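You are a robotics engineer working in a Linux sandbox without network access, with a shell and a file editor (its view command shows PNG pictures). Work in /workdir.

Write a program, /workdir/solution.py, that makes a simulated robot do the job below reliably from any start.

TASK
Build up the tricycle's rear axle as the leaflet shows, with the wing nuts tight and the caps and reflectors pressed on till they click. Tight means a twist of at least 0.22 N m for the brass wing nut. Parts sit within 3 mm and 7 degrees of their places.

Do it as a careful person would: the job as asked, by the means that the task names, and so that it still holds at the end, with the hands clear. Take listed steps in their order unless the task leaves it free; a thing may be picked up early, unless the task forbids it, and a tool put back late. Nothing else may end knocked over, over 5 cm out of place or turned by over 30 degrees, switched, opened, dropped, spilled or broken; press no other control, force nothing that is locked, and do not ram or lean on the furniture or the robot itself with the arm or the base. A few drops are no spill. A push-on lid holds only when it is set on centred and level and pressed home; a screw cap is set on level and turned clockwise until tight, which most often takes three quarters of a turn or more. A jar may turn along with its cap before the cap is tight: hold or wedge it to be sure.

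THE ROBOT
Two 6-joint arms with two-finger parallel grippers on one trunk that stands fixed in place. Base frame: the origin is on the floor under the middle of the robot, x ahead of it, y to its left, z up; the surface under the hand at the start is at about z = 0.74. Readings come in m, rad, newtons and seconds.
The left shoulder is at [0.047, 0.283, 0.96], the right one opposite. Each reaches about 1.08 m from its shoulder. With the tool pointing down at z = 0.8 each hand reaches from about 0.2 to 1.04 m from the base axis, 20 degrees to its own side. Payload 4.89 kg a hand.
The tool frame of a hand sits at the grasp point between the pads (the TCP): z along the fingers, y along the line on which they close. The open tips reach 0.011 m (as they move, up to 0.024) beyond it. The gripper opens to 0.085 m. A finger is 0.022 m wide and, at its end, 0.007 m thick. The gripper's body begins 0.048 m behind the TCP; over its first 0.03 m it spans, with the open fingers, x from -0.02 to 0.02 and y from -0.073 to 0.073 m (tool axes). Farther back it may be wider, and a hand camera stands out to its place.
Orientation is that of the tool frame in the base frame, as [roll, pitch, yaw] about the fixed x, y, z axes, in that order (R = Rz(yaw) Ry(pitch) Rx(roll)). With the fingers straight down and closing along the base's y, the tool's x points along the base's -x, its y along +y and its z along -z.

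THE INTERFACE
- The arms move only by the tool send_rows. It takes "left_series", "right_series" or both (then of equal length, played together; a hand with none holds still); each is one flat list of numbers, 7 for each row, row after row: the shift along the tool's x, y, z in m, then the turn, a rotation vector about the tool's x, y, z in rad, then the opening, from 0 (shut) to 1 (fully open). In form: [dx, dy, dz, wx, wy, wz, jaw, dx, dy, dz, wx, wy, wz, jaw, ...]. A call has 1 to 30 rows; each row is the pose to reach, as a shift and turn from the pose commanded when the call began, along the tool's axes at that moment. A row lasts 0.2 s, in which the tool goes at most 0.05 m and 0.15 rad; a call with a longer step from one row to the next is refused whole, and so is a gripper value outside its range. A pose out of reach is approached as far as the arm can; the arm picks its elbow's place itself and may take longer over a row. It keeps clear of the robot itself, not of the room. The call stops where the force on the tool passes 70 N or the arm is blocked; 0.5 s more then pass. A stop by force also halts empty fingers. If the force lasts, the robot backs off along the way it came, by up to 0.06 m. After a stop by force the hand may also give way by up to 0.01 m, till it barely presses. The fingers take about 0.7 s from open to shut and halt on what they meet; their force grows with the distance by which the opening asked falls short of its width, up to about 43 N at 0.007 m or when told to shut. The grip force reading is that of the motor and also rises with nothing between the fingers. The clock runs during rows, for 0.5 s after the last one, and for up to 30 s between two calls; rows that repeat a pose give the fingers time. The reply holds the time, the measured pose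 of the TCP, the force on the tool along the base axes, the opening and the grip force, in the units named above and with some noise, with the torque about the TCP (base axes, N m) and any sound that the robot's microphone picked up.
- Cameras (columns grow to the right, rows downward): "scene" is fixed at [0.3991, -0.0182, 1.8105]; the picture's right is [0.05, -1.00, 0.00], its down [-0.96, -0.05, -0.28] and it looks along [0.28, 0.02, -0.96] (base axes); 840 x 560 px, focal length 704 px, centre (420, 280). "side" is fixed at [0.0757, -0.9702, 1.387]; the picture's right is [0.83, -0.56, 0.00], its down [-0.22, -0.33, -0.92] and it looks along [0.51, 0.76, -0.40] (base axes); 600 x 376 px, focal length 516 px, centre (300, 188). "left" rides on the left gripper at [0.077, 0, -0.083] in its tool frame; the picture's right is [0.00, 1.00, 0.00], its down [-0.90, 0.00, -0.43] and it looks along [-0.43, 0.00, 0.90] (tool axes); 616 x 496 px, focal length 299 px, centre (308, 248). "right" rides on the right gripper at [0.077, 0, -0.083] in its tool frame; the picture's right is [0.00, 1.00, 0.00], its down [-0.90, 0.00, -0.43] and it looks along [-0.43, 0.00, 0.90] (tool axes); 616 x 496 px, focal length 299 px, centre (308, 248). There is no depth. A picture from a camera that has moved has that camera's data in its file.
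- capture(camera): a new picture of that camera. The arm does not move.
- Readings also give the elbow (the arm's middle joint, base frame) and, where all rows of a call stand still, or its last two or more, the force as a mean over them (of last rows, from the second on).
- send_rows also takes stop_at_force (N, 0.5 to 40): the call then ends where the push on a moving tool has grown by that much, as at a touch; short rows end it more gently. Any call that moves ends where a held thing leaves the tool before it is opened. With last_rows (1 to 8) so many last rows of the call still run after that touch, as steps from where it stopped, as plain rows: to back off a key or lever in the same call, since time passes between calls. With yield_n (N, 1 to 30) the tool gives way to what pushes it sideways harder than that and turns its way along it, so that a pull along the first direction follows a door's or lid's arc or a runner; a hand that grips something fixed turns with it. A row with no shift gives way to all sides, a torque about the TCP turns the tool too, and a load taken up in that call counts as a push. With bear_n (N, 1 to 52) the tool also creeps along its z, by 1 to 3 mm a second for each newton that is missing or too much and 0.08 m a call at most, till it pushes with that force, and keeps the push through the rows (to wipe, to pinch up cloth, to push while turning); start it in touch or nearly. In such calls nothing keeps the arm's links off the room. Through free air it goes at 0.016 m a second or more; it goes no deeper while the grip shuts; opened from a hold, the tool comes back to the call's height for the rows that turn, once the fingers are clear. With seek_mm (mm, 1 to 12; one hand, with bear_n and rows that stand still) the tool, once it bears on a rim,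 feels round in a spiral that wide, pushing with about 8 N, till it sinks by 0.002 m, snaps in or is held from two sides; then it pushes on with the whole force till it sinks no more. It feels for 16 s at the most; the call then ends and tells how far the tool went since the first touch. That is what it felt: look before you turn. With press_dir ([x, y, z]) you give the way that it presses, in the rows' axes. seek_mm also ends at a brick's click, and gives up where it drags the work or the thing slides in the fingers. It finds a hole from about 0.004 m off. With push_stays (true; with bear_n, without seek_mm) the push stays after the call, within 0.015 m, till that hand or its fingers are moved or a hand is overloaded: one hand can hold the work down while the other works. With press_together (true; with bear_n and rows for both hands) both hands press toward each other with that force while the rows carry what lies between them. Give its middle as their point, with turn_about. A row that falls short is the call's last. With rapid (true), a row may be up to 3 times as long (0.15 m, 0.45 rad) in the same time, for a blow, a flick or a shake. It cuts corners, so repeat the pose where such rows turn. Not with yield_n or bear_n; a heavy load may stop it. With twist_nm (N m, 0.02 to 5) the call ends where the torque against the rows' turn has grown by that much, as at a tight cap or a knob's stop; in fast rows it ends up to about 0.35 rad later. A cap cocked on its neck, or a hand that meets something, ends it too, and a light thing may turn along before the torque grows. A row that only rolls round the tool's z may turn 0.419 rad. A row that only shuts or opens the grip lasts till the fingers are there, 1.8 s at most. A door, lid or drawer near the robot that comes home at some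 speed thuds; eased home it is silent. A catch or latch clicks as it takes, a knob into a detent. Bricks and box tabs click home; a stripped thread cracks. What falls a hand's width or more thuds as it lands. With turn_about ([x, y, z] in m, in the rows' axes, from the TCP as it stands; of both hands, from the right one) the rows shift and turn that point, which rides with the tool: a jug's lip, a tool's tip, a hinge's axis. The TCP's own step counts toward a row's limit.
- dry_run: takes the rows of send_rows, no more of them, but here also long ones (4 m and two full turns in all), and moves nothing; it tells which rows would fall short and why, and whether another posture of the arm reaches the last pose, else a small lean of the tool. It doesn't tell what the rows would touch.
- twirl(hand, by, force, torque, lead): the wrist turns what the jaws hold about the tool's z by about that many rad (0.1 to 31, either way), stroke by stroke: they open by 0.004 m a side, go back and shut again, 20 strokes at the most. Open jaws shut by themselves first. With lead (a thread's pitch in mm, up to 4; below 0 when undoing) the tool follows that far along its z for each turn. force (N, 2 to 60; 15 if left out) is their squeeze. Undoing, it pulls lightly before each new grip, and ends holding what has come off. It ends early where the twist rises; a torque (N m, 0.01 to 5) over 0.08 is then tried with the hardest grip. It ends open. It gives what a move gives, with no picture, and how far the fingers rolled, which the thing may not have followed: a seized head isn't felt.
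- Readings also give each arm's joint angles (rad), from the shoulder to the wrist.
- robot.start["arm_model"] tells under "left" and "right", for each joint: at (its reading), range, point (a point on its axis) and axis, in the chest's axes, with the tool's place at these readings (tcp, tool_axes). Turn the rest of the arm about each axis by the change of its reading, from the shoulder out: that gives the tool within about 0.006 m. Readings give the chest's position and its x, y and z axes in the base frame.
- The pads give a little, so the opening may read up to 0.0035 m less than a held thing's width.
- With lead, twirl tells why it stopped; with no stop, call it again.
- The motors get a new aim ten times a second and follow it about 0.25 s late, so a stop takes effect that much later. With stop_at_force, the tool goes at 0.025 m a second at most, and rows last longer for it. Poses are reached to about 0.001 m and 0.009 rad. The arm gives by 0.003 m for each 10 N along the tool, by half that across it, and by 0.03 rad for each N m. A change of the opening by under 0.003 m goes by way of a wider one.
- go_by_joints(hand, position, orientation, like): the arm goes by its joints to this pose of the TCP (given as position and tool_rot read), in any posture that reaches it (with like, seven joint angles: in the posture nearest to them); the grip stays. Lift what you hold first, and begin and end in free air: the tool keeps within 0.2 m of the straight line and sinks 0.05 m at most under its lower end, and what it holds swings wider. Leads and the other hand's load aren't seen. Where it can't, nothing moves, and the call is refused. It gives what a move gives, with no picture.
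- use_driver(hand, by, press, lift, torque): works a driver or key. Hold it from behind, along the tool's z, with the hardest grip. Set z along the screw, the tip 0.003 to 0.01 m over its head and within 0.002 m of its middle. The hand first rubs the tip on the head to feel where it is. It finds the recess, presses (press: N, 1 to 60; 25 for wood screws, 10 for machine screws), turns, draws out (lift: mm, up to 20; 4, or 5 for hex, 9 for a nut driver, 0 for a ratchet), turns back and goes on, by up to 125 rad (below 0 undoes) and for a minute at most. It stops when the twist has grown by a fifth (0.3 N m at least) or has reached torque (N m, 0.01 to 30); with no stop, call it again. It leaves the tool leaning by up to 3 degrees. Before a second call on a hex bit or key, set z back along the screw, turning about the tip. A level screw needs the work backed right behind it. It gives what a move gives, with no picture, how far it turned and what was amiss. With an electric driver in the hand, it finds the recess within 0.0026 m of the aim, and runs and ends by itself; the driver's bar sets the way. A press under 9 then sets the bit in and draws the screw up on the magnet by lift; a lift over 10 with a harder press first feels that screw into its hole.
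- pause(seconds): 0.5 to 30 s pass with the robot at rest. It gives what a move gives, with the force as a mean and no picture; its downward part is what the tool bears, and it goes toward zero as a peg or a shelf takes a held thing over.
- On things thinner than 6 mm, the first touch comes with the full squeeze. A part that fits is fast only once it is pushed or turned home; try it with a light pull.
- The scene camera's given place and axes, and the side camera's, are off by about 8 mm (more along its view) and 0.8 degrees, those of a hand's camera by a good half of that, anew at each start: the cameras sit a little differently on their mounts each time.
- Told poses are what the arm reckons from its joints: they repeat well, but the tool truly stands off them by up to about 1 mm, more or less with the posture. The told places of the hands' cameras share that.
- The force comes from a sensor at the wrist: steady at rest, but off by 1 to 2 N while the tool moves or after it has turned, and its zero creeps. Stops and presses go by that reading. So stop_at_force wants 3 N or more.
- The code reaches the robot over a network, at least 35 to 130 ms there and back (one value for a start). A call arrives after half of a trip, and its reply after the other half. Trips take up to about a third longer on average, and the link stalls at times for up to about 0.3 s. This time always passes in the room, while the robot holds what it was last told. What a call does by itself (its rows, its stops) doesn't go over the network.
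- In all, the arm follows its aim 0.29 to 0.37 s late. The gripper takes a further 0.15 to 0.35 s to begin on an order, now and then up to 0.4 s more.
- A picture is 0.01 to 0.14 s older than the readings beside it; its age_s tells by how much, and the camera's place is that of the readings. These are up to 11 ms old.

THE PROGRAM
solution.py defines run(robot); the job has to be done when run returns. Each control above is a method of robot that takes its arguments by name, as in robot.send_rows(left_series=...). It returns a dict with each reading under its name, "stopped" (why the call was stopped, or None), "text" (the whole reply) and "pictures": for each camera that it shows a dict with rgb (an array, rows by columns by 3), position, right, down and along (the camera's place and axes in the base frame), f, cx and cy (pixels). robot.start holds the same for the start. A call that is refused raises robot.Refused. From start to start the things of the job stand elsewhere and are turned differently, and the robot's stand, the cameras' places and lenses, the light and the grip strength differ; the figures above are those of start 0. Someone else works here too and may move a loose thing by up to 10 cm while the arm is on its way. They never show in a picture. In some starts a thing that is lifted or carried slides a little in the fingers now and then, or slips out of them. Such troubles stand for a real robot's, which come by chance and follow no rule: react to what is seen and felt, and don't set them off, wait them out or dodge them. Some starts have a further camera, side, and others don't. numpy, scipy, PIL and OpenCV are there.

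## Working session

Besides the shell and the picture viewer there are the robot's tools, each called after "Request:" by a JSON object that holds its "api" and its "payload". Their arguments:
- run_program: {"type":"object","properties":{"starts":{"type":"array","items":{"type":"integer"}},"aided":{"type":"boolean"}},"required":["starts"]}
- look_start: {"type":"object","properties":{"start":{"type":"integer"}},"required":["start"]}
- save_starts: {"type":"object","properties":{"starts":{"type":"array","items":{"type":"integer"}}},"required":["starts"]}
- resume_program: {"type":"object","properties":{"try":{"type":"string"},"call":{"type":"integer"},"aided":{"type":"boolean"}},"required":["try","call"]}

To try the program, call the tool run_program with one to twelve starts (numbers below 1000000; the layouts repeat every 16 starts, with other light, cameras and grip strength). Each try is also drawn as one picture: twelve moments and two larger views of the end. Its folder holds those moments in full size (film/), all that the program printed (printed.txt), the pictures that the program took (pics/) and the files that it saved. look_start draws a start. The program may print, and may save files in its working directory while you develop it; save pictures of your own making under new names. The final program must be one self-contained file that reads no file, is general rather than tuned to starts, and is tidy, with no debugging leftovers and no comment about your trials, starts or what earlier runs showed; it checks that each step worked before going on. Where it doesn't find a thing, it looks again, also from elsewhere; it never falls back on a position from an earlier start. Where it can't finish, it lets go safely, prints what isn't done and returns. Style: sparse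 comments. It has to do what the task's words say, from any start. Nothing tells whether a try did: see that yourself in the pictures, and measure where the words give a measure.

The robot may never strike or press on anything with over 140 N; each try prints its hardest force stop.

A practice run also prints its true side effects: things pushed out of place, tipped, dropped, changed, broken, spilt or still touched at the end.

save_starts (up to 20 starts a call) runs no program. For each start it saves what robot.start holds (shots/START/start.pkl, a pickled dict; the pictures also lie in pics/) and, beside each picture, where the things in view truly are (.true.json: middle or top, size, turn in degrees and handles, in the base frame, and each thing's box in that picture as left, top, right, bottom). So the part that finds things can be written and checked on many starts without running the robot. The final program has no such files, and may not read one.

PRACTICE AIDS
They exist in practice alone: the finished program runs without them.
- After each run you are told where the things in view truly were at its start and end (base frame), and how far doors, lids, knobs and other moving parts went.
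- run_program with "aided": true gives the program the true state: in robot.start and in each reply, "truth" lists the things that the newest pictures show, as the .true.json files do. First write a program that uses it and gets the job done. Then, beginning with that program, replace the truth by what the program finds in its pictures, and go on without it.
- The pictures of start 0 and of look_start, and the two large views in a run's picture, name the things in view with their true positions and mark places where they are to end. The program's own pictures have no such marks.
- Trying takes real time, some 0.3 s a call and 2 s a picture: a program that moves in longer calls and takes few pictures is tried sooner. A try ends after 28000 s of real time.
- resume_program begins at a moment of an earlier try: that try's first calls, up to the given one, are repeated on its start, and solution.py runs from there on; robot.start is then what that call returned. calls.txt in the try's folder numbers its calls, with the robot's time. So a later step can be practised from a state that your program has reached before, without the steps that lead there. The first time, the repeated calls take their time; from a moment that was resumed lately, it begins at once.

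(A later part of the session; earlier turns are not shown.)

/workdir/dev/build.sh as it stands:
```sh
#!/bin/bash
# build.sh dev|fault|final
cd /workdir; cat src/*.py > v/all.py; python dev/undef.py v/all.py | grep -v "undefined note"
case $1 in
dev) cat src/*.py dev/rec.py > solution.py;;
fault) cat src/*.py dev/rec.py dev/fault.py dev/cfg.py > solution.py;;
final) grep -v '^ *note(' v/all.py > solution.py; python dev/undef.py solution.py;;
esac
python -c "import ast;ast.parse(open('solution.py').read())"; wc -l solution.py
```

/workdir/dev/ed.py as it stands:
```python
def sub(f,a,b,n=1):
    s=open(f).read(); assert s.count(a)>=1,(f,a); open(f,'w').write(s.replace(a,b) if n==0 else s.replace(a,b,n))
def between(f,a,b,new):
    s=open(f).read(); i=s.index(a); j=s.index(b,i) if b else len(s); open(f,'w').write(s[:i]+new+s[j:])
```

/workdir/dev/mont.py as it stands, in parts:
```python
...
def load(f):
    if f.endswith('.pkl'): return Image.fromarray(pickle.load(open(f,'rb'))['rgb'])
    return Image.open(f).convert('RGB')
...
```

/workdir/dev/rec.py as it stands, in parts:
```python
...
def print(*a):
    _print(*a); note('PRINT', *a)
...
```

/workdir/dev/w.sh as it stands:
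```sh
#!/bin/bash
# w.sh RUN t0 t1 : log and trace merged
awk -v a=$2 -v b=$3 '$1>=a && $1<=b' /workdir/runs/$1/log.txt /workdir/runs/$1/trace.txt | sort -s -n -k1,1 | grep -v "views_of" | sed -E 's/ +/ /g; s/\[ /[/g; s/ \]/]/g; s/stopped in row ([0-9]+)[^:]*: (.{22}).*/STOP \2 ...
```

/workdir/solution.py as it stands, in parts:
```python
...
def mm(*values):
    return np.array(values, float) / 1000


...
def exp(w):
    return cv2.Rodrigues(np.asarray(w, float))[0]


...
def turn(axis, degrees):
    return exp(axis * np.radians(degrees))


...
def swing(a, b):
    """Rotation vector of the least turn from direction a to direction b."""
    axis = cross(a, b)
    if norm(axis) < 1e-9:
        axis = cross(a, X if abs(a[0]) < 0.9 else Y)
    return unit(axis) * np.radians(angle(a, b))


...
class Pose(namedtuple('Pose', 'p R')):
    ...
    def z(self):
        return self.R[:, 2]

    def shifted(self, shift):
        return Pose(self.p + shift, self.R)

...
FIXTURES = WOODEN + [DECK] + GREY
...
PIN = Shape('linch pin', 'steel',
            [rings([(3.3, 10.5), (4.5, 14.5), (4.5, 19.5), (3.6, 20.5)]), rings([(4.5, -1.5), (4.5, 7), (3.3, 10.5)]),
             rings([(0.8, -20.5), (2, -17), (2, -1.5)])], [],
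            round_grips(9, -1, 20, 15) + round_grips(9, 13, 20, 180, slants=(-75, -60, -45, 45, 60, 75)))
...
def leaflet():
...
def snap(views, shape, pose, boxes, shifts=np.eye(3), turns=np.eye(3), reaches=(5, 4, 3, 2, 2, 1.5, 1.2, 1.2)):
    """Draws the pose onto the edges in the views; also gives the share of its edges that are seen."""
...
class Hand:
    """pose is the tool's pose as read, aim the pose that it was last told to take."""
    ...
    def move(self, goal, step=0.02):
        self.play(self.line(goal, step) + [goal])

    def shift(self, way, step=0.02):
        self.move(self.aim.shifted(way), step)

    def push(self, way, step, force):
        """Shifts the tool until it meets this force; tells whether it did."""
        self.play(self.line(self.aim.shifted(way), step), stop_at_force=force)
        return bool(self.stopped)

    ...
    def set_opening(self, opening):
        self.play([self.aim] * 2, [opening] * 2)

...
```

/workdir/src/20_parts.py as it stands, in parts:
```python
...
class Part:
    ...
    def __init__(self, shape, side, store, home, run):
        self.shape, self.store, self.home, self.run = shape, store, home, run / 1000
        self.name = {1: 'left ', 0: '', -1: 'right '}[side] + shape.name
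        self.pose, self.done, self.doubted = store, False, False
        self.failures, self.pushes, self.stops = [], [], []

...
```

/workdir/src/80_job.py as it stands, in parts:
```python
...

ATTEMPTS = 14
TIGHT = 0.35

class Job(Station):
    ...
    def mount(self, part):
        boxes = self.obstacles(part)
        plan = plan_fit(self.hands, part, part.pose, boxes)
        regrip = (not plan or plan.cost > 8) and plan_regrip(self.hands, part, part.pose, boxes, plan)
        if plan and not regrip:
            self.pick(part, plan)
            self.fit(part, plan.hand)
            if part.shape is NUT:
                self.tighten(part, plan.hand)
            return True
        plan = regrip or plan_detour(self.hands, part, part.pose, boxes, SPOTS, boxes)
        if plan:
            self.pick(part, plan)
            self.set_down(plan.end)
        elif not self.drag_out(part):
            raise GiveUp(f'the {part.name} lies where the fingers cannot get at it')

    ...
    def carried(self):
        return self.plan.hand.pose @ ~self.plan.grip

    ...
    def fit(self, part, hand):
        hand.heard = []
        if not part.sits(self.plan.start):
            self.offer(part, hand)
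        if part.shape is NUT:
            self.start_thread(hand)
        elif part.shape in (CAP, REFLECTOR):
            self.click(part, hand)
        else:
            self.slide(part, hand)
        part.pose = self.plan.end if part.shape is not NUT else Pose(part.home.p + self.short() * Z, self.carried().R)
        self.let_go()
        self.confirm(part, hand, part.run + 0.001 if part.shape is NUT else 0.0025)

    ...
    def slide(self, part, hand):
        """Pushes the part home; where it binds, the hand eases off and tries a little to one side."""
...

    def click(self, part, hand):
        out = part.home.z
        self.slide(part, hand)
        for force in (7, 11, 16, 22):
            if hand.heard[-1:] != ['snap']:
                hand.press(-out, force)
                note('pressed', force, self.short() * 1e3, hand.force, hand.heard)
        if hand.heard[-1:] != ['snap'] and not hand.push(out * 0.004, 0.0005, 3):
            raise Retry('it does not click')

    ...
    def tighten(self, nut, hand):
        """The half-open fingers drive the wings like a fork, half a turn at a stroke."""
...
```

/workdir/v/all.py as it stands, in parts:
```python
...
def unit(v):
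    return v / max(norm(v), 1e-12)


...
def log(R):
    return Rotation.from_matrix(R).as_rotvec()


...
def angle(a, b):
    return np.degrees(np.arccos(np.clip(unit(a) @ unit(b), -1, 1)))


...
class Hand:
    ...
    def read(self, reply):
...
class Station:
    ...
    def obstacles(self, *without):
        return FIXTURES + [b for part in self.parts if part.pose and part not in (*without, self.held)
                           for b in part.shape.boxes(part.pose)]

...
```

```bash
cd /workdir && cat > dev/pt2.py <<'EOF'
import glob,pickle,collections,itertools,re,sys
import numpy as np
for d in sorted(glob.glob('/workdir/runs/0*')):
    if int(d[14:17])<int(sys.argv[1]): continue
    try: S=pickle.load(open(d+'/shots.pkl','rb')); L=open(d+'/log.txt').read()
    except: continue
    H=collections.defaultdict(list)
    for s in S:
        for t in s.get('truth') or []:
            if t['centre'][2]>0.83 and abs(t['centre'][0]-s['frame'][0]+.003)<.01 and 'pin' in t['name']:
                H['left' if t['centre'][1]>s['frame'][1] else 'right'].append((s['t'],t,s))
    for k,v in H.items():
        if abs(v[-1][1]['yaw']+90)<3: continue
        try: seg=L[L.rindex(f'plan {k} linch'):]; seg=seg[:seg.index(' plan ')]
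        except: continue
        g=[next(b) for a,b in itertools.groupby(v,lambda x:(x[1]['yaw'],x[1]['tilt']))]
        print(d[14:17]+d[23:],k[0],re.search(r'turn (\S+)',seg)[0],'y',v[0][2]['R'][:,1].round(1),' '.join(f"{t:.0f}:{x['yaw']:.0f}/{x['tilt']}/{x['centre'][2]*1e3-740:.0f}" for t,x,_ in (g if len(g)<9 else g[:6]+g[-2:])))
EOF
python dev/pt2.py 17; python - <<'EOF'
import json
for t in json.load(open('/workdir/shots/0/pics/000_scene.true.json'))['things']:
    if 'pin' in t['name']: print(t)
EOF
```

```text
018107 r turn 7 y [-1.  0. -0.] 960:-83/1/140 977:-78/7/106
018107 l turn 0 y [0. 1. 0.] 1000:-105/0/139 1009:-105/7/106
020117 r turn 0 y [-1. -0.  0.] 425:-122/0/140 435:-121/7/106
020119 r turn 0 y [-1. -0.  0.] 308:-119/0/140 317:-118/7/106
020123 r turn 0 y [-1.  0.  0.] 324:-122/1/140 334:-122/7/106
021129 r turn 0 y [-1. -0. -0.] 775:-102/0/140 784:-102/7/106
021130 l turn 0 y [ 1. -0.  0.] 979:-150/0/140 989:-150/7/106
021131 l turn 2 y [1. 0. 0.] 791:-112/0/140 800:-111/8/106
021141 r turn 90 y [1.  0.3 0. ] 851:-121/1/141 860:-121/7/106
021141 l turn 0 y [ 1. -0. -0.] 1233:176/0/140 1242:176/6/106
021142 l turn 6 y [ 1.  0. -0.] 1184:-112/0/140 1193:-111/8/106
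021143 r turn 0 y [-1. -0. -0.] 788:-48/0/140 798:-48/6/106
021143 l turn 4 y [ 1. -0.  0.] 872:-98/1/140 882:-98/7/106
025179 l turn 0 y [ 1.  0. -0.] 420:-60/1/140 429:-60/7/106
029194 l turn 0 y [ 1. -0. -0.] 904:-51/0/141 914:-51/7/106
029197 r turn 0 y [-1. -0.  0.] 1356:-60/1/140 1366:-60/7/106
029206 l turn 0 y [ 1. -0.  0.] 1137:30/0/140 1147:30/7/106
{'name': 'linch pin', 'centre': [0.7, -0.235, 0.772], 'size': [0.009, 0.009, 0.041], 'yaw': -90.0, 'tilt': 0, 'foot_top_z': [0.752, 0.793], 'box': [574, 284, 582, 294]}
{'name': 'linch pin', 'centre': [0.7, -0.335, 0.772], 'size': [0.009, 0.009, 0.041], 'yaw': -90.0, 'tilt': 0, 'foot_top_z': [0.752, 0.793], 'box': [640, 288, 650, 297]}
```

```bash
cd /workdir && python - <<'EOF'
import glob,pickle,collections,itertools,re,sys
import numpy as np
for d in ['020_start117','020_start119','020_start123','020_start113','025_start179']:
    S=pickle.load(open('runs/'+d+'/shots.pkl','rb'))
    for s in S:
        if s['part'] in (8,9):
            print(d,s['t'],s['part'],s['who'][1],'toolyaw',np.degrees(np.arctan2(s['R'][1,1],s['R'][0,1])).round(),'gap',s['gap'],[(t['yaw'],t['tilt'],t['centre'][2]) for t in s['truth'] if 'pin' in t['name']])
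EOF
grep -h -A3 "plan .* linch" runs/039_*/log.txt | grep gripped | awk '{print $0}' | sed -E 's/ +/ /g' | cut -c1-60 | paste - -
```

```text
020_start117 413.9 8 pick toolyaw -180.0 gap 0.0181 [(-90.0, 0, 0.772), (-90.0, 0, 0.772)]
020_start117 425.1 8 offer toolyaw -180.0 gap 0.0084 [(-90.0, 0, 0.772), (-122.0, 0, 0.88)]
020_start117 434.7 8 fit toolyaw -180.0 gap 0.0184 [(-90.0, 0, 0.772), (-121.0, 7, 0.846)]
020_start117 446.0 9 pick toolyaw -0.0 gap 0.0181 [(-90.0, 0, 0.772), (-121.0, 7, 0.846)]
020_start117 457.9 9 offer toolyaw -0.0 gap 0.0084 [(-90.0, 1, 0.88), (-121.0, 7, 0.846)]
020_start117 467.6 9 fit toolyaw -0.0 gap 0.0184 [(-90.0, 6, 0.846), (-121.0, 7, 0.846)]
020_start119 297.4 8 pick toolyaw -180.0 gap 0.0179 [(-90.0, 0, 0.772), (-90.0, 0, 0.772)]
020_start119 308.1 8 offer toolyaw -180.0 gap 0.0083 [(-90.0, 0, 0.772), (-119.0, 0, 0.88)]
020_start119 317.2 8 fit toolyaw -180.0 gap 0.0184 [(-90.0, 0, 0.772), (-118.0, 7, 0.846)]
020_start119 328.1 9 pick toolyaw -0.0 gap 0.0179 [(-90.0, 0, 0.772), (-118.0, 7, 0.846)]
020_start119 349.2 9 inspect toolyaw 150.0 gap 0.0848 [(174.0, 90, 0.744), (-118.0, 7, 0.846)]
020_start119 351.9 9 inspect toolyaw 180.0 gap 0.0848 [(174.0, 90, 0.744), (-118.0, 7, 0.846)]
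020_start119 355.8 9 inspect toolyaw 90.0 gap 0.0848 [(174.0, 90, 0.744), (-118.0, 7, 0.846)]
020_start119 359.6 9 inspect toolyaw 120.0 gap 0.0848 [(174.0, 90, 0.744), (-118.0, 7, 0.846)]
020_start119 362.4 9 inspect toolyaw -180.0 gap 0.0848 [(174.0, 90, 0.744), (-118.0, 7, 0.846)]
020_start119 372.3 9 inspect toolyaw -60.0 gap 0.0848 [(174.0, 90, 0.744), (-118.0, 7, 0.846)]
020_start119 397.7 9 inspect toolyaw 120.0 gap 0.0851 [(174.0, 90, 0.744), (-118.0, 7, 0.846)]
020_start119 400.6 9 inspect toolyaw 180.0 gap 0.0851 [(174.0, 90, 0.744), (-118.0, 7, 0.846)]
020_start119 409.4 9 inspect toolyaw -60.0 gap 0.0851 [(174.0, 90, 0.744), (-118.0, 7, 0.846)]
020_start119 437.8 9 inspect toolyaw -180.0 gap 0.0851 [(175.0, 90, 0.744), (-118.0, 7, 0.846)]
020_start119 441.5 9 inspect toolyaw 90.0 gap 0.0851 [(175.0, 90, 0.744), (-118.0, 7, 0.846)]
020_start119 445.6 9 inspect toolyaw -0.0 gap 0.0851 [(175.0, 90, 0.744), (-118.0, 7, 0.846)]
020_start119 472.5 9 inspect toolyaw 180.0 gap 0.0851 [(175.0, 90, 0.744), (-118.0, 7, 0.846)]
020_start119 477.4 9 inspect toolyaw -90.0 gap 0.0851 [(175.0, 90, 0.744), (-118.0, 7, 0.846)]
020_start119 487.1 9 inspect toolyaw 30.0 gap 0.0851 [(175.0, 90, 0.744), (-118.0, 7, 0.846)]
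020_start119 492.4 9 inspect toolyaw 120.0 gap 0.0851 [(175.0, 90, 0.744), (-118.0, 7, 0.846)]
020_start119 498.4 9 inspect toolyaw -150.0 gap 0.0851 [(175.0, 90, 0.744), (-118.0, 7, 0.846)]
020_start119 526.8 9 inspect toolyaw -180.0 gap 0.0851 [(30.0, 90, 0.744), (-118.0, 7, 0.846)]
020_start119 531.2 9 inspect toolyaw 60.0 gap 0.0851 [(30.0, 90, 0.744), (-118.0, 7, 0.846)]
020_start119 535.3 9 inspect toolyaw -30.0 gap 0.0851 [(30.0, 90, 0.744), (-118.0, 7, 0.846)]
020_start119 539.3 9 inspect toolyaw -30.0 gap 0.0851 [(30.0, 90, 0.744), (-118.0, 7, 0.846)]
020_start119 547.7 9 inspect toolyaw -150.0 gap 0.0851 [(30.0, 90, 0.744), (-118.0, 7, 0.846)]
020_start119 550.6 9 inspect toolyaw 150.0 gap 0.0851 [(30.0, 90, 0.744), (-118.0, 7, 0.846)]
020_start119 574.1 9 inspect toolyaw 180.0 gap 0.0848 [(28.0, 90, 0.744), (-118.0, 7, 0.846)]
020_start119 577.0 9 inspect toolyaw 120.0 gap 0.0848 [(28.0, 90, 0.744), (-118.0, 7, 0.846)]
020_start119 580.7 9 inspect toolyaw 30.0 gap 0.0848 [(28.0, 90, 0.744), (-118.0, 7, 0.846)]
020_start119 607.1 9 inspect toolyaw 120.0 gap 0.0851 [(77.0, 90, 0.744), (-118.0, 7, 0.846)]
020_start119 609.7 9 inspect toolyaw 90.0 gap 0.0851 [(77.0, 90, 0.744), (-118.0, 7, 0.846)]
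020_start119 613.4 9 inspect toolyaw -0.0 gap 0.0851 [(77.0, 90, 0.744), (-118.0, 7, 0.846)]
020_start119 638.9 9 inspect toolyaw 120.0 gap 0.0851 [(90.0, 90, 0.744), (-118.0, 7, 0.846)]
020_start119 642.6 9 inspect toolyaw -150.0 gap 0.0851 [(90.0, 90, 0.744), (-118.0, 7, 0.846)]
020_start119 652.6 9 inspect toolyaw -60.0 gap 0.0851 [(90.0, 90, 0.744), (-118.0, 7, 0.846)]
020_start119 659.5 9 inspect toolyaw 60.0 gap 0.0851 [(90.0, 90, 0.744), (-118.0, 7, 0.846)]
020_start119 665.7 9 inspect toolyaw 150.0 gap 0.0851 [(90.0, 90, 0.744), (-118.0, 7, 0.846)]
020_start123 313.4 8 pick toolyaw -180.0 gap 0.0179 [(-90.0, 0, 0.772), (-90.0, 0, 0.772)]
020_start123 324.3 8 offer toolyaw 180.0 gap 0.0084 [(-90.0, 0, 0.772), (-122.0, 1, 0.88)]
020_start123 333.7 8 fit toolyaw 180.0 gap 0.0179 [(-90.0, 0, 0.772), (-122.0, 7, 0.846)]
020_start123 344.6 9 pick toolyaw -0.0 gap 0.0179 [(-90.0, 0, 0.772), (-122.0, 7, 0.846)]
020_start123 356.9 9 offer toolyaw -0.0 gap 0.0084 [(-90.0, 0, 0.881), (-122.0, 7, 0.846)]
020_start123 366.2 9 fit toolyaw 0.0 gap 0.0179 [(-90.0, 6, 0.846), (-122.0, 7, 0.846)]
020_start113 279.1 8 pick toolyaw -180.0 gap 0.0181 [(-90.0, 0, 0.772), (-90.0, 0, 0.772)]
020_start113 289.6 8 offer toolyaw 180.0 gap 0.0084 [(-90.0, 0, 0.772), (-90.0, 0, 0.88)]
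020_start113 298.9 8 fit toolyaw 180.0 gap 0.0181 [(-90.0, 0, 0.772), (-90.0, 6, 0.846)]
020_start113 309.4 9 pick toolyaw -0.0 gap 0.0181 [(-90.0, 0, 0.772), (-90.0, 6, 0.846)]
020_start113 320.5 9 offer toolyaw -0.0 gap 0.0084 [(-90.0, 1, 0.879), (-90.0, 6, 0.846)]
020_start113 329.3 9 fit toolyaw -0.0 gap 0.0181 [(-90.0, 6, 0.846), (-90.0, 6, 0.846)]
025_start179 372.3 8 pick toolyaw 165.0 gap 0.0185 [(-90.0, 0, 0.772), (-90.0, 0, 0.772)]
025_start179 382.7 8 offer toolyaw 165.0 gap 0.0084 [(-90.0, 0, 0.772), (-90.0, 1, 0.88)]
025_start179 392.3 8 confirm toolyaw 165.0 gap 0.0185 [(-90.0, 0, 0.772), (-90.0, 3, 0.846)]
025_start179 403.7 9 pick toolyaw 0.0 gap 0.0178 [(-90.0, 0, 0.772), (-90.0, 3, 0.846)]
025_start179 419.9 9 offer toolyaw 0.0 gap 0.0084 [(-60.0, 1, 0.88), (-90.0, 3, 0.846)]
025_start179 429.2 9 confirm toolyaw -0.0 gap 0.0185 [(-60.0, 7, 0.846), (-90.0, 3, 0.846)]
 456.7 gripped [0.4 0.5 0.1] 0.0083 [ 0.3 -0.2 0.4]	 490.2 gripped [-0.2 -0.8 1.5] 0.0083 [ 0.4 -0.1 0.1]
 356.7 gripped [-0.1 0.8 0.4] 0.0089 [1.1 0.1 0. ]	 392.5 gripped [-0.2 0.1 0. ] 0.0089 [6.3 0.1 0.1]
 518.8 gripped [ 0.3 0.7 -0.6] 0.0084 [ 0. -0.4 0.2]	 554.2 gripped [0.3 0.2 0.2] 0.0088 [2.1 0.1 0.4]
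 379.8 gripped [ 0.1 0.2 -0.1] 0.0084 [-0.1 -0. 0.4]	 414.2 gripped [-1. 0.3 -0.9] 0.0084 [ 2.1 -0.3 0.7]
 392.2 gripped [ 0.6 -0. 0.7] 0.0084 [ 0.2 -0.7 -0.2]	 427.0 gripped [-0.4 0.2 0.3] 0.0089 [-1.6 -0.3 0. ]
 382.4 gripped [ 0.6 -0.1 -0.6] 0.0083 [-0.4 -0.7 0. ]	 417.3 gripped [ 0.3 -0.3 0.2] 0.0088 [-3.4 0.3 -0.1]
 380.6 gripped [ 0.6 -0.1 1. ] 0.009 [1.7 0. 0.3]	 416.4 gripped [-0.7 -0.3 0.5] 0.009 [ 2.5 -0.4 0.4]
 435.2 gripped [0.5 0.1 0.4] 0.0086 [ 0.7 -0.7 1.3]	 470.6 gripped [ 0.2 0.3 -0. ] 0.0086 [-0.4 0.1 0.1]
 328.8 gripped [ 0.1 -0.1 1. ] 0.0089 [ 0.9 -0.1 0.3]	 365.2 gripped [-0.5 -0.2 0.1] 0.0084 [0.1 0.3 0. ]
 427.1 gripped [0.2 0.8 0.5] 0.0085 [ 0.4 -0.3 0. ]	 460.6 gripped [-0.7 0. 0.2] 0.0088 [2.1 0. 0. ]
 376.6 gripped [-0.1 -0.1 -0.2] 0.0085 [-0.6 -0.3 0.2]	 410.6 gripped [-1.3 0.1 -0.4] 0.0085 [0. 0.4 0.2]
 392.1 gripped [ 0.5 -0.4 1. ] 0.0084 [-0.7 0.2 0.7]	 425.7 gripped [-0.2 -0.3 2.4] 0.0084 [-0.1 0.1 0.2]
```

```bash
cd /workdir && grep frame runs/025_start179/log.txt; awk '$2>419 && $2<421.5' runs/025_start179/calls.txt; dev/w.sh 025_start179 392.4 430; cat src/42_edges.py
```

```text
  18.5 frame left [900.1 140.9 740.2   0.9] [-2.8 -3.3 -4.4  5.7 -2.3 -3.7]
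  36.6 frame right [900.4 141.3 740.5  -2.3] [-4.2  1.6 10.7 -5.3  8.8 -7.3]
199 419.9 s send_rows
200 420.0 s capture
201 421.1 s send_rows
 398.7 right travel<park [-259.7 -489.9 280.1] F[0.6 -0.1 -0.7] gap 18.5 
 403.7 sight left linch pin [-0. 0.3 0.] 0.65
 403.7 left travel<pick [-104.4 -260.8 97.1] F[-0. -0.8 0.4] gap 17.8 
 406.9 left push<pick [-99.2 -268.8 65.1] F[-0.1 0.6 0.4] gap 17.8 
 408.4 gripped [0.8 0. 0.4] 0.0088 [-0.1 0.4 0.5]
 408.4 left set_opening<pick [-99.2 -268.8 65.1] F[-0.1 0.4 0.5] gap 8.8 
 410.6 left push<pick [-99.5 -268.6 94.5] F[-0.2 -0.3 -0.5] gap 8.4 
 419.9 sight left linch pin [0. -0.4 0.] 0.84
 419.9 left travel<offer [-1.1 164.4 172.] F[0.3 -0.6 -0.5] gap 8.4 
 421.1 left move<offer [-2.3 164.2 163.3] F[-0.6 0.1 -0.4] gap 8.4 
 424.1 left push<offer [-2.3 164.1 153.3] F[0.8 -0.1 -0.2] gap 8.4 
 426.0 slid [0.7 -0.2 -0.9] [0.6 -1.1 0.4] True
 426.0 left push<slide [-2.2 164.3 138.7] F[0.6 -1.1 0.4] gap 8.4 STOP F 
 427.5 left set_opening<let_go [-2.3 164.2 138.8] F[0.5 -0.4 0.4] gap 18.5 
 429.2 sight left linch pin [1.5 0.6 0.] 0.61
 429.2 plan left cap 0.7 left w26 off [1.5 0. 19.2] tilt 0>0 turn 0 to [-3. 173. 100.]
 429.2 left move<let_go [-1.7 172.9 172.] F[0.4 -0.2 0.2] gap 18.5 


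def edge_points(view, shape, pose, boxes):
    """Points on the part's outline and rims that the view shows, with their normals in the picture."""
    pieces = [pose(piece) for piece in shape.pieces]
    corners = [view.project(piece) for piece in pieces]
    loops = [piece[hull_of(uv)] for piece, uv in zip(pieces, corners)]
    facing_us = pose.z @ unit(view.o - pose.p)
    loops += [pose(rim) for rim in shape.rims if facing_us * np.sign(rim[0, 2] - shape.middle[2]) > 0.25]
    spacing, found = max(2, 0.07 * shape.radius * view.f / norm(view.o - pose.p)), []
    for k, loop in enumerate(loops):
        loop = np.vstack([loop, loop[:1]])
        sides = np.diff(view.project(loop), axis=0)
        along = np.r_[0, np.cumsum(norm(sides, axis=1))]
        at = np.arange(0.1, min(along[-1], 200 * spacing), spacing)
        points = np.array([np.interp(at, along, column) for column in loop.T]).T
        sides, uv = sides[np.searchsorted(along, at) - 1], view.project(points)
        shown = (view.sample(view.no_finger, points) > 0) & ~hidden(view.o, points + 0.015 * (view.o - points), boxes)
        for other in corners[:k] + corners[k + 1:] if k < len(pieces) else []:
            shown &= outside(uv, other) > 0.5
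        found.append(np.c_[points, sides[:, ::-1] * [1, -1] / norm(sides, axis=1, keepdims=True)][shown])
    return np.split(np.vstack(found), [3], axis=1)


def edge_strength(view, points, normals, offsets):
    """From 0 to 1: how plain an edge lies at each of these pixel offsets from each point."""
    across = np.r_[offsets[0] - [1.5, 1, 0.5], offsets, offsets[-1] + [0.5, 1, 1.5]]
    lines = view.project(points)[:, None] + across[:, None] * normals[:, None]
    tones = np.mean([cv2.remap(view.tones, np.float32(lines + aside * normals[:, None, ::-1] * [1, -1]), None,
                               cv2.INTER_CUBIC, borderMode=cv2.BORDER_REPLICATE) for aside in (-1, 0, 1)], 0)
    steps = norm(tones[:, 4:] - tones[:, :-4], axis=2)
    crest = steps[:, 1:-1] >= np.maximum(steps[:, 2:], steps[:, :-2])
    return crest * steps[:, 1:-1] ** 2 / (steps[:, 1:-1] ** 2 + 0.15 ** 2)


def snap(views, shape, pose, boxes, shifts=np.eye(3), turns=np.eye(3), reaches=(5, 4, 3, 2, 2, 1.5, 1.2, 1.2)):
    """Draws the pose onto the edges in the views; also gives the share of its edges that are seen."""
    shifts, turns = np.reshape(shifts, (-1, 3)), np.reshape(turns, (-1, 3)) / shape.radius
    offsets, share = np.arange(-10, 10.1, 0.5), 0
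    for reach in reaches:
        middle, rows, strengths = pose(shape.middle), [], []
        for view in views:
            points, normals = edge_points(view, shape, pose, boxes)
            if len(points):
                c = (points - view.o) @ view.R
                slope = np.c_[normals, -(normals * c[:, :2]).sum(1) / c[:, 2]] @ view.R.T * view.f / c[:, 2:]
                rows.append(np.c_[slope @ shifts.T, np.cross(points - middle, slope) @ turns.T])
                strengths.append(edge_strength(view, points, normals, offsets))
        if not rows:
            return pose, 0
        rows, likely = np.vstack(rows), np.vstack(strengths) * np.exp(-0.5 * (offsets / reach) ** 2)
        weights, share = likely.max(1), likely.max(1).mean()
        v = np.linalg.solve(rows.T * weights @ rows + 2e6 * np.eye(rows.shape[1]),
                            rows.T * weights @ offsets[likely.argmax(1)])
        R = exp(v[len(shifts):] @ turns)
        pose = Pose(middle + v[:len(shifts)] @ shifts + R @ (pose.p - middle), R @ pose.R)
    return pose, share
```

```bash
cd /workdir && cat > dev/x3.py <<'EOF'
def note(*a): pass
np.set_printoptions(precision=1, suppress=True)
def run(robot):
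    h = Hand(robot, robot.start, 'left', 1, mm(900.1, 140.9, 740.2, 0.9), lambda: FIXTURES)
    h.seat = mm(-2.8, -3.3, -4.4, 5.7, -2.3, -3.7); h.opening = 0
    part = leaflet()[9]; home = part.home
    base = Pose(mm(-3, 164.4, 139.6), h.pose.R)
    base = Pose(base.p, exp(swing(base.R[:, 1], X)) @ base.R)
    grip = ~home @ base
    h.move(base.shifted(0.024 * Z)); h.push(-0.021 * Z, 0.002, 4)
    cap = robot.capture; T = []
    class R:
        def __getattr__(s, k): return getattr(robot, k)
        def capture(s, **kw):
            r = cap(**kw); T[:] = [t for t in r['truth'] if 'pin' in t['name'] and t['centre'][1] > 0.2]; return r
    h.robot = R()
    def look():
        v = h.look()
        fits = [snap([v], PIN, Pose(home.p + mm(0.11 * a, 0, 0), turn(Y, a) @ home.R), FIXTURES, X, Y) for a in (-5, 0, 5)]
        s, e = max(fits, key=lambda f: f[1])
        return f"true {[(t['tilt'], t['yaw'], round(t['centre'][0] * 1e3 - 897)) for t in T]} seen {np.degrees(s.z[0]):.1f} dx {(s.p - home.p)[0] * 1e3:.1f} e {e:.2f}"
    for lean, side, up, steps in CASES:
        pose = Pose(home.p + mm(0.11 * lean, 0, 0), turn(Y, lean) @ home.R) @ grip
        h.move(pose.shifted(0.003 * Z))
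        h.push(-0.006 * Z, 0.001, 4); z = (h.pose.p - pose.p)[2]
        if side == 'feel':
            h.shift(up / 1000 * Z); h.push(-np.sign(lean) * 0.002 * X, 0.0003, 3)
        else:
            h.shift(mm(-np.sign(lean) * side, 0, up))
        f, x = h.force, (h.pose.p - pose.p)[0]
        for s in steps: h.set_opening(s / 1000)
        h.shift(-0.03 * h.aim.z, 0.01)
        a = look(); robot.pause(seconds=10)
        print(lean, side, up, steps, f'z {z * 1e3:.1f} x {x * 1e3:.1f} F {f[0]:.1f} {f[2]:.1f}', a, '| later', look().split('dx')[0])
        h.move(base.shifted(-0.0004 * Z), 0.01); h.set_opening(0)
CASES = [(0, 0, 0, [18]), (0, 0, 0, [18]), (2.5, 0.7, 0, [18]), (-2.5, 0.7, 0, [18]), (2.5, 'feel', 0, [18]), (-2.5, 'feel', 0, [18]), (2.5, 'feel', 0.3, [18]), (-2.5, 'feel', 0.3, [18]),
         (2.5, 'feel', 0, [8, 18]), (-2.5, 'feel', 0, [8, 18]), (1.5, 'feel', 0, [18]), (-1.5, 'feel', 0, [18]), (2.5, 1.3, 0, [18]), (-2.5, 1.3, 0, [18])]
EOF
cat src/[1-5]*.py dev/x3.py > solution.py
```

```text
(no output)
```

Request:
{"api": "resume_program", "payload": {"try": "025_start179", "call": 199, "aided": true}}

```text
start 179: the program ran to its end; ended at 747 s after 152 calls; force stops 0; side effects: linch pin is still touched; picture: runs/040_start179/film.png
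truly, at the start (base frame, m): axle spacer middle [0.743, 0.18, 0.757], turned 0.0 degrees; axle washer middle [0.743, 0.23, 0.763], turned 0.0 degrees; axle washer middle [0.743, 0.27, 0.763], turned 0.0 degrees; repainted wheel middle [0.95, 0.49, 0.82], turned 0.0 degrees; linch pin middle [0.8, -0.135, 0.772], turned -90.0 degrees; axle spacer middle [0.743, 0.1, 0.757], turned 0.0 degrees; axle washer middle [0.743, 0.05, 0.763], turned 0.0 degrees; axle washer middle [0.743, 0.01, 0.763], turned 0.0 degrees; repainted wheel middle [0.95, -0.21, 0.82], turned 0.0 degrees; linch pin middle [0.8, -0.235, 0.772], turned -90.0 degrees; rubber tread middle [0.76, 0.465, 0.764], turned -90.0 degrees; axle cap middle [0.743, 0.32, 0.762], turned 0.0 degrees; tail reflector middle [0.742, -0.13, 0.761], turned -90.0 degrees; brass wing nut middle [0.819, -0.004, 0.751], turned -106.0 degrees; axle cap middle [0.743, -0.04, 0.762], turned 0.0 degrees; tail reflector middle [0.742, -0.24, 0.761], turned -90.0 degrees
truly, at the end (base frame, m): axle spacer middle [0.897, 0.237, 0.84], turned 0.0 degrees; axle washer middle [0.897, 0.25, 0.84], turned 0.0 degrees; axle washer middle [0.897, 0.291, 0.84], turned 0.0 degrees; repainted wheel middle [0.897, 0.27, 0.84], turned 0.0 degrees; linch pin middle [0.897, 0.297, 0.847], turned -63.0 degrees; axle spacer middle [0.897, 0.043, 0.84], turned 0.0 degrees; axle washer middle [0.897, 0.03, 0.84], turned 0.0 degrees; axle washer middle [0.897, -0.011, 0.84], turned 0.0 degrees; repainted wheel middle [0.897, 0.01, 0.84], turned 0.0 degrees; linch pin middle [0.897, -0.018, 0.846], turned -90.0 degrees; rubber tread middle [0.76, 0.465, 0.764], turned -90.0 degrees; axle cap middle [0.743, 0.32, 0.762], turned 0.0 degrees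; tail reflector middle [0.742, -0.13, 0.761], turned -90.0 degrees; brass wing nut middle [0.87, -0.111, 0.751], turned -106.0 degrees; axle cap middle [0.743, -0.04, 0.762], turned 0.0 degrees; tail reflector middle [0.742, -0.24, 0.761], turned -90.0 degrees
0 0 0 [18] z -0.9 x -0.1 F 0.1 1.5 true [(7, -60.0, 1)] seen 7.2 dx 0.8 e 0.78 | later true [(7, -60.0, 1)] seen 6.7 
0 0 0 [18] z -0.8 x -0.6 F 0.4 1.1 true [(7, -61.0, -1)] seen -8.2 dx -0.5 e 0.82 | later true [(7, -61.0, -1)] seen -8.4 
2.5 0.7 0 [18] z -0.4 x -0.2 F 0.7 0.8 true [(3, -61.0, 0)] seen 3.1 dx 0.0 e 0.85 | later true [(3, -61.0, 0)] seen 3.1 
-2.5 0.7 0 [18] z -0.7 x 0.4 F 0.4 0.4 true [(3, -61.0, 0)] seen -2.9 dx -0.1 e 0.81 | later true [(3, -61.0, 0)] seen -2.8 
2.5 feel 0 [18] z -0.6 x -0.9 F 1.0 -0.4 true [(2, -61.0, 0)] seen 1.1 dx 0.1 e 0.80 | later true [(2, -61.0, 0)] seen 1.3 
-2.5 feel 0 [18] z -0.8 x 0.7 F -0.3 -0.5 true [(7, -61.0, 1)] seen 6.7 dx 0.7 e 0.80 | later true [(7, -61.0, 1)] seen 6.9 
2.5 feel 0.3 [18] z -0.1 x -0.7 F 0.9 -0.4 true [(7, -61.0, -1)] seen -8.5 dx -0.4 e 0.77 | later true [(7, -61.0, -1)] seen -8.6 
-2.5 feel 0.3 [18] z -0.8 x 0.6 F -0.9 -0.6 true [(2, -61.0, 0)] seen -2.1 dx -0.0 e 0.83 | later true [(2, -61.0, 0)] seen -2.1 
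2.5 feel 0 [8, 18] z -0.4 x -0.6 F 1.6 0.2 true [(3, -61.0, 0)] seen 2.3 dx 0.2 e 0.84 | later true [(3, -61.0, 0)] seen 1.9 
-2.5 feel 0 [8, 18] z -1.0 x 0.9 F -3.0 4.2 true [(2, -61.0, 0)] seen -2.4 dx 0.2 e 0.84 | later true [(2, -61.0, 0)] seen -2.4 
1.5 feel 0 [18] z -0.3 x -0.9 F 2.7 -0.5 true [(7, -62.0, -1)] seen -7.3 dx -1.0 e 0.82 | later true [(7, -62.0, -1)] seen -8.4 
-1.5 feel 0 [18] z -0.7 x 0.6 F -0.8 -0.3 true [(7, -62.0, 1)] seen 7.4 dx 0.8 e 0.83 | later true [(7, -62.0, 1)] seen 7.4 
2.5 1.3 0 [18] z -0.5 x -0.9 F 2.6 0.9 true [(7, -62.0, -1)] seen -7.6 dx -0.8 e 0.84 | later true [(7, -62.0, -1)] seen -7.1 
-2.5 1.3 0 [18] z -0.5 x 1.0 F -0.6 -0.3 true [(7, -63.0, 1)] seen 7.4 dx 0.7 e 0.82 | later true [(7, -63.0, 1)] seen 8.5
```

```bash
cd /workdir && python - <<'EOF'
exec(open('dev/ed.py').read())
between('dev/x3.py','CASES = [',None,'''CASES = [(s * l, d, 0, st) for _ in range(2) for l, d, st in [(3, 0, [8, 18]), (3, 0.5, [8, 18]), (3, 1, [8, 18]), (3, 0.5, [18]), (3, 0.5, [9, 18]), (1, 0.5, [8, 18]), (2.5, 'feel', [8, 18]), (2.5, 'feel', [9, 18])] for s in (1, -1)]
''')
between('dev/x3.py','        a = look()','        h.move(base.shifted(-0.0004','''        print(lean, side, steps[0], f'x {x * 1e3:.1f} F {f[0]:.0f} {f[2]:.0f}', look())
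''')
between('dev/x3.py','        return f"true','    for lean','''        return f"true {T[0]['tilt']} {T[0]['yaw']:.0f} seen {np.degrees(s.z[0]):.1f}"
''')
EOF
cat src/[1-5]*.py dev/x3.py > solution.py
```

```text
(no output)
```

Request:
{"api": "resume_program", "payload": {"try": "025_start179", "call": 199, "aided": true}}

```text
start 179: the program ran to its end; ended at 840 s after 294 calls; force stops 0; side effects: linch pin is still touched; picture: runs/041_start179/film.png
truly, at the start (base frame, m): axle spacer middle [0.743, 0.18, 0.757], turned 0.0 degrees; axle washer middle [0.743, 0.23, 0.763], turned 0.0 degrees; axle washer middle [0.743, 0.27, 0.763], turned 0.0 degrees; repainted wheel middle [0.95, 0.49, 0.82], turned 0.0 degrees; linch pin middle [0.8, -0.135, 0.772], turned -90.0 degrees; axle spacer middle [0.743, 0.1, 0.757], turned 0.0 degrees; axle washer middle [0.743, 0.05, 0.763], turned 0.0 degrees; axle washer middle [0.743, 0.01, 0.763], turned 0.0 degrees; repainted wheel middle [0.95, -0.21, 0.82], turned 0.0 degrees; linch pin middle [0.8, -0.235, 0.772], turned -90.0 degrees; rubber tread middle [0.76, 0.465, 0.764], turned -90.0 degrees; axle cap middle [0.743, 0.32, 0.762], turned 0.0 degrees; tail reflector middle [0.742, -0.13, 0.761], turned -90.0 degrees; brass wing nut middle [0.819, -0.004, 0.751], turned -106.0 degrees; axle cap middle [0.743, -0.04, 0.762], turned 0.0 degrees; tail reflector middle [0.742, -0.24, 0.761], turned -90.0 degrees
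truly, at the end (base frame, m): axle spacer middle [0.897, 0.237, 0.84], turned 0.0 degrees; axle washer middle [0.897, 0.25, 0.84], turned 0.0 degrees; axle washer middle [0.897, 0.291, 0.84], turned 0.0 degrees; repainted wheel middle [0.897, 0.27, 0.84], turned 0.0 degrees; linch pin middle [0.897, 0.297, 0.847], turned -71.0 degrees; axle spacer middle [0.897, 0.043, 0.84], turned 0.0 degrees; axle washer middle [0.897, 0.03, 0.84], turned 0.0 degrees; repainted wheel middle [0.897, 0.01, 0.84], turned 0.0 degrees; linch pin middle [0.897, -0.018, 0.846], turned -90.0 degrees; rubber tread middle [0.76, 0.465, 0.764], turned -90.0 degrees; axle cap middle [0.743, 0.32, 0.762], turned 0.0 degrees; tail reflector middle [0.742, -0.13, 0.761], turned -90.0 degrees; brass wing nut middle [0.87, -0.111, 0.751], turned -106.0 degrees; axle cap middle [0.743, -0.04, 0.762], turned 0.0 degrees; tail reflector middle [0.742, -0.24, 0.761], turned -90.0 degrees; brass wing nut middle [0.77, -0.184, 0.76], turned -92.0 degrees
3 0 8 x 0.4 F 0 1 true 7 -61 seen 7.1
-3 0 8 x -0.1 F -1 0 true 7 -61 seen -7.3
3 0.5 8 x -0.5 F 0 1 true 4 -61 seen 3.1
-3 0.5 8 x 0.3 F -2 1 true 3 -61 seen -3.0
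3 1 8 x -0.3 F 1 0 true 4 -61 seen 4.2
-3 1 8 x 0.6 F -2 0 true 7 -62 seen 6.6
3 0.5 18 x -0.3 F -0 0 true 7 -62 seen 6.9
-3 0.5 18 x 0.2 F -0 0 true 2 -62 seen -2.3
3 0.5 9 x 0.3 F -0 0 true 4 -62 seen 3.5
-3 0.5 9 x -0.1 F -0 0 true 7 -63 seen -7.9
1 0.5 8 x -0.0 F 0 1 true 7 -64 seen -7.7
-1 0.5 8 x 0.2 F 0 0 true 4 -64 seen -3.8
2.5 feel 8 x -0.9 F 3 -0 true 8 -65 seen -9.3
-2.5 feel 8 x 0.5 F -1 0 true 2 -66 seen -2.3
2.5 feel 9 x -1.0 F 1 -0 true 8 -67 seen -8.1
-2.5 feel 9 x 0.6 F -1 -1 true 8 -68 seen 7.5
3 0 8 x -0.6 F 1 -0 true 8 -68 seen 7.5
-3 0 8 x 0.0 F -0 1 true 4 -69 seen -3.5
3 0.5 8 x 0.4 F -0 0 true 3 -69 seen 2.6
-3 0.5 8 x 0.2 F 0 0 true 8 -69 seen -8.5
3 1 8 x -0.5 F 2 1 true 7 -72 seen -7.7
-3 1 8 x 0.9 F -2 -1 true 8 -71 seen 6.5
3 0.5 18 x 0.1 F -0 1 true 8 -71 seen 8.2
-3 0.5 18 x 0.3 F 0 0 true 8 -71 seen -8.6
3 0.5 9 x -0.2 F 0 -0 true 3 -71 seen 2.7
-3 0.5 9 x 0.4 F -0 1 true 8 -71 seen -8.0
1 0.5 8 x -0.1 F 1 0 true 2 -70 seen 2.3
-1 0.5 8 x -0.1 F -0 1 true 8 -71 seen -8.3
2.5 feel 8 x -0.5 F 2 -0 true 8 -70 seen -7.5
-2.5 feel 8 x 0.7 F -3 -1 true 8 -70 seen 7.2
2.5 feel 9 x -0.9 F 1 -1 true 2 -70 seen 1.8
-2.5 feel 9 x 0.6 F -1 0 true 3 -70 seen -2.2
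```

```bash
cd /workdir && python - <<'EOF'
exec(open('dev/ed.py').read())
between('dev/x3.py','CASES = [',None,'''    h.move(base.shifted(-0.0004 * Z)); h.set_opening(0.018); h.shift(-0.03 * h.aim.z, 0.01)
    for gap, side in [(g, d) for _ in range(3) for g, d in [(10, 0), (10, 0.7), (10, -0.7), (11.5, 0), (9.3, 0), (9.3, 0.7), (9.3, -0.7)]]:
        a = look(); s = 1 if '-' not in a.split('seen')[1] else -1
        if int(a.split()[1]) < 6:
            h.move(base, 0.01); h.shift(mm(-s * 8.3, 0, 0), 0.002); h.move(base); h.shift(-0.03 * h.aim.z, 0.01)
            a = look(); s = 1 if '-' not in a.split('seen')[1] else -1
        h.move(base.shifted(mm(-s * side, 0, 0)), 0.01); x = (h.pose.p - base.p)[0]
        h.set_opening(gap / 1000); g = h.gap; h.set_opening(0.018); h.shift(-0.03 * h.aim.z, 0.01)
        print('fork', gap, side, f'x {x * 1e3:.1f} g {g * 1e3:.1f}', a.split('seen')[1], '>', look())
CASES = [(s * l, d, u, st) for _ in range(2) for l, d, u, st in [(3, 0.5, -1, [9, 18]), (0, 0, -1, [9, 18]), (2, 0.5, -1.5, [18]), (2, 0.7, -1, [7, 18])] for s in (1, -1)]
''')
sub('dev/x3.py','print(lean, side, steps[0]','print(lean, side, up, steps[0]')
EOF
cat src/[1-5]*.py dev/x3.py > solution.py
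```

```text
(no output)
```

Request:
{"api": "resume_program", "payload": {"try": "025_start179", "call": 199, "aided": true}}

```text
start 179: the program ran to its end; ended at 803 s after 301 calls; force stops 0; side effects: none; picture: runs/042_start179/film.png
truly, at the start (base frame, m): axle spacer middle [0.743, 0.18, 0.757], turned 0.0 degrees; axle washer middle [0.743, 0.23, 0.763], turned 0.0 degrees; axle washer middle [0.743, 0.27, 0.763], turned 0.0 degrees; repainted wheel middle [0.95, 0.49, 0.82], turned 0.0 degrees; linch pin middle [0.8, -0.135, 0.772], turned -90.0 degrees; axle spacer middle [0.743, 0.1, 0.757], turned 0.0 degrees; axle washer middle [0.743, 0.05, 0.763], turned 0.0 degrees; axle washer middle [0.743, 0.01, 0.763], turned 0.0 degrees; repainted wheel middle [0.95, -0.21, 0.82], turned 0.0 degrees; linch pin middle [0.8, -0.235, 0.772], turned -90.0 degrees; rubber tread middle [0.76, 0.465, 0.764], turned -90.0 degrees; axle cap middle [0.743, 0.32, 0.762], turned 0.0 degrees; tail reflector middle [0.742, -0.13, 0.761], turned -90.0 degrees; brass wing nut middle [0.819, -0.004, 0.751], turned -106.0 degrees; axle cap middle [0.743, -0.04, 0.762], turned 0.0 degrees; tail reflector middle [0.742, -0.24, 0.761], turned -90.0 degrees
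truly, at the end (base frame, m): axle spacer middle [0.897, 0.237, 0.84], turned 0.0 degrees; axle washer middle [0.897, 0.25, 0.84], turned 0.0 degrees; axle washer middle [0.897, 0.291, 0.84], turned 0.0 degrees; repainted wheel middle [0.897, 0.27, 0.84], turned 0.0 degrees; linch pin middle [0.896, 0.298, 0.846], turned -68.0 degrees; axle spacer middle [0.897, 0.043, 0.84], turned 0.0 degrees; axle washer middle [0.897, 0.03, 0.84], turned 0.0 degrees; repainted wheel middle [0.897, 0.01, 0.84], turned 0.0 degrees; linch pin middle [0.897, -0.018, 0.846], turned -90.0 degrees; rubber tread middle [0.76, 0.465, 0.764], turned -90.0 degrees; axle cap middle [0.743, 0.32, 0.762], turned 0.0 degrees; tail reflector middle [0.742, -0.13, 0.761], turned -90.0 degrees; brass wing nut middle [0.87, -0.111, 0.751], turned -106.0 degrees; axle cap middle [0.743, -0.04, 0.762], turned 0.0 degrees; tail reflector middle [0.742, -0.24, 0.761], turned -90.0 degrees; brass wing nut middle [0.77, -0.184, 0.76], turned -92.0 degrees
3 0.5 -1 9 x -0.4 F 1 4 true 3 -60 seen 3.3
-3 0.5 -1 9 x 0.2 F -0 2 true 3 -60 seen -3.3
0 0 -1 9 x 0.2 F -1 2 true 7 -60 seen 7.4
0 0 -1 9 x 0.2 F -0 3 true 7 -61 seen 7.3
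2 0.5 -1.5 18 x -0.4 F 1 4 true 5 -61 seen 5.4
-2 0.5 -1.5 18 x 0.0 F -1 4 true 3 -61 seen -2.7
2 0.7 -1 7 x 0.2 F 1 6 true 7 -61 seen 7.9
-2 0.7 -1 7 x 0.5 F -0 3 true 3 -61 seen -3.0
3 0.5 -1 9 x -0.0 F -1 3 true 7 -61 seen 8.1
-3 0.5 -1 9 x 0.1 F -0 3 true 4 -61 seen -4.2
0 0 -1 9 x 0.2 F -1 3 true 3 -61 seen 3.5
0 0 -1 9 x -0.2 F 0 3 true 7 -61 seen -7.9
2 0.5 -1.5 18 x -0.5 F 2 4 true 2 -61 seen 1.7
-2 0.5 -1.5 18 x 0.3 F -1 4 true 2 -61 seen -1.6
2 0.7 -1 7 x -0.5 F 1 2 true 7 -62 seen -7.1
-2 0.7 -1 7 x 0.5 F -1 4 true 7 -62 seen 6.9
fork 10 0 x -0.2 g 10.5  6.4 > true 7 -63 seen 6.5
fork 10 0.7 x -0.6 g 10.5  6.5 > true 7 -63 seen 6.8
fork 10 -0.7 x 0.8 g 10.5  6.9 > true 7 -63 seen 6.6
fork 11.5 0 x -0.1 g 11.2  6.9 > true 7 -63 seen 6.9
fork 9.3 0 x 0.1 g 8.4  6.7 > true 7 -63 seen 6.8
fork 9.3 0.7 x -0.9 g 9.1  7.1 > true 4 -63 seen -4.7
fork 9.3 -0.7 x 0.3 g 8.4  7.6 > true 8 -67 seen 7.3
fork 10 0 x -0.4 g 9.1  7.5 > true 3 -67 seen -3.4
fork 10 0.7 x -0.5 g 10.1  7.5 > true 8 -68 seen 7.8
fork 10 -0.7 x 0.8 g 10.1  8.2 > true 8 -68 seen 7.2
fork 11.5 0 x 0.0 g 11.2  7.5 > true 8 -68 seen 7.8
fork 9.3 0 x -0.5 g 8.8  7.5 > true 3 -68 seen -2.3
fork 9.3 0.7 x -0.2 g 9.1  7.1 > true 8 -68 seen -7.2
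fork 9.3 -0.7 x -1.2 g 8.8  -7.2 > true 8 -68 seen -8.3
fork 10 0 x 0.6 g 9.5  -7.5 > true 8 -68 seen -7.5
fork 10 0.7 x 0.6 g 9.1  -7.9 > true 4 -68 seen 3.7
fork 10 -0.7 x -0.8 g 10.5  -8.7 > true 8 -68 seen -7.9
fork 11.5 0 x -0.1 g 11.2  -8.5 > true 8 -68 seen -8.1
fork 9.3 0 x -0.1 g 8.8  -7.7 > true 8 -68 seen -9.5
fork 9.3 0.7 x 0.2 g 9.1  -8.5 > true 4 -68 seen 4.2
fork 9.3 -0.7 x -0.4 g 8.8  -7.7 > true 8 -68 seen -8.3
```

```bash
cd /workdir && python - <<'EOF'
exec(open('dev/ed.py').read())
f='src/80_job.py'
sub(f,'''                self.tighten(part, plan.hand)
            return True
''','''                self.tighten(part, plan.hand)
            return part.shape is not PIN or self.stands(part, plan.hand)
''')
sub(f,'''            self.click(part, hand)
        else:
''','''            self.click(part, hand)
        elif part.shape is PIN:
            self.prop(part, hand)
        else:
''')
sub(f,'''    def click(self''','''    def prop(self, pin, hand):
        """The top-heavy pin topples as far as its hole lets it, unless it is left propped against the hole's side."""
        self.slide(pin, hand)
        pin.props += 1
        side = (-1) ** pin.props
        aslant = Pose(pin.home.p + mm(0.25 * side, 0, 3), turn(Y, 2.3 * side) @ self.plan.end.R)
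        hand.move(aslant @ self.plan.grip)
        hand.push(-0.006 * Z, 0.001, 4)
        hand.shift(mm(-0.5 * side, 0, -1.5))
        note('propped', (self.carried().p - pin.home.p) * 1e3, hand.force)

    def stands(self, pin, hand):
        """Whether a view along the axle shows the pin near upright, or it is no use to prop it again."""
        view, boxes = hand.look(), self.obstacles(pin)
        fits = [snap([view], PIN, Pose(pin.home.p + mm(a / 9, 0, 0), turn(Y, a)), boxes, X, Y) for a in (-6, -2, 2, 6)]
        seen, edges = max(fits, key=lambda fit: fit[1])
        note('lean', np.degrees(seen.z[0]), edges, unit(view.o - seen.p))
        if edges > 0.45 and angle(seen.z, Z) < 5.3 and abs(unit(view.o - seen.p)[0]) < 0.4:
            return True
        if pin.props >= PROPS:
            print(f'The {pin.name} may lean too far.')
        return pin.props >= PROPS

    def click(self''')
sub(f,'ATTEMPTS = 14\n','ATTEMPTS = 18\nPROPS = 12\n')
sub('src/20_parts.py','self.pose, self.done, self.doubted = store, False, False','self.pose, self.done, self.doubted, self.props = store, False, False, 0')
EOF
cat > dev/tl.py <<'EOF'
import glob,pickle,collections,sys
import numpy as np
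C=collections.defaultdict(collections.Counter)
for d in sorted(glob.glob('/workdir/runs/0*')):
    if int(d[14:17])<int(sys.argv[1]): continue
    try: S=pickle.load(open(d+'/shots.pkl','rb')); assert 'is built up' in open(d+'/printed.txt').read() or int(d[14:17])<22
    except: continue
    last={}
    for s in S:
        if s['part'] not in (13,14,15,16): continue
        for t in s.get('truth') or []:
            c=(np.array(t['centre'])-s['frame'][:3])*1e3
            if c[2]>95 and abs(c[1])<180 and abs(c[0]-(-65 if 'refl' in t['name'] else -3))<3: last[t['name'],round(c[1]/20)]=(t['tilt'],round(abs((t['yaw']+45)%90-45)) if 'nut' not in t['name'] and 'pin' not in t['name'] else 0)
    for (n,_),v in last.items(): C[n][v]+=1
for n in C: print(n,dict(C[n]))
EOF
python dev/tl.py 17; dev/build.sh dev
```

```text
linch pin {(6, 0): 18, (5, 0): 1, (2, 0): 1, (4, 0): 3, (3, 0): 2, (7, 0): 3}
rubber tread {(0, 0): 20, (180, 0): 2}
brass wing nut {(0, 0): 24}
tail reflector {(90, 0): 30}
axle spacer {(90, 0): 24}
axle washer {(90, 0): 49}
repainted wheel {(90, 0): 24}
axle cap {(90, 0): 22}
unknown attrs {'x', 'stop', 'send_rows', 'capture', '_replace', 'Refused'}
unused {'__init__', '__invert__', '__call__', '__matmul__'}
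1765 solution.py
```

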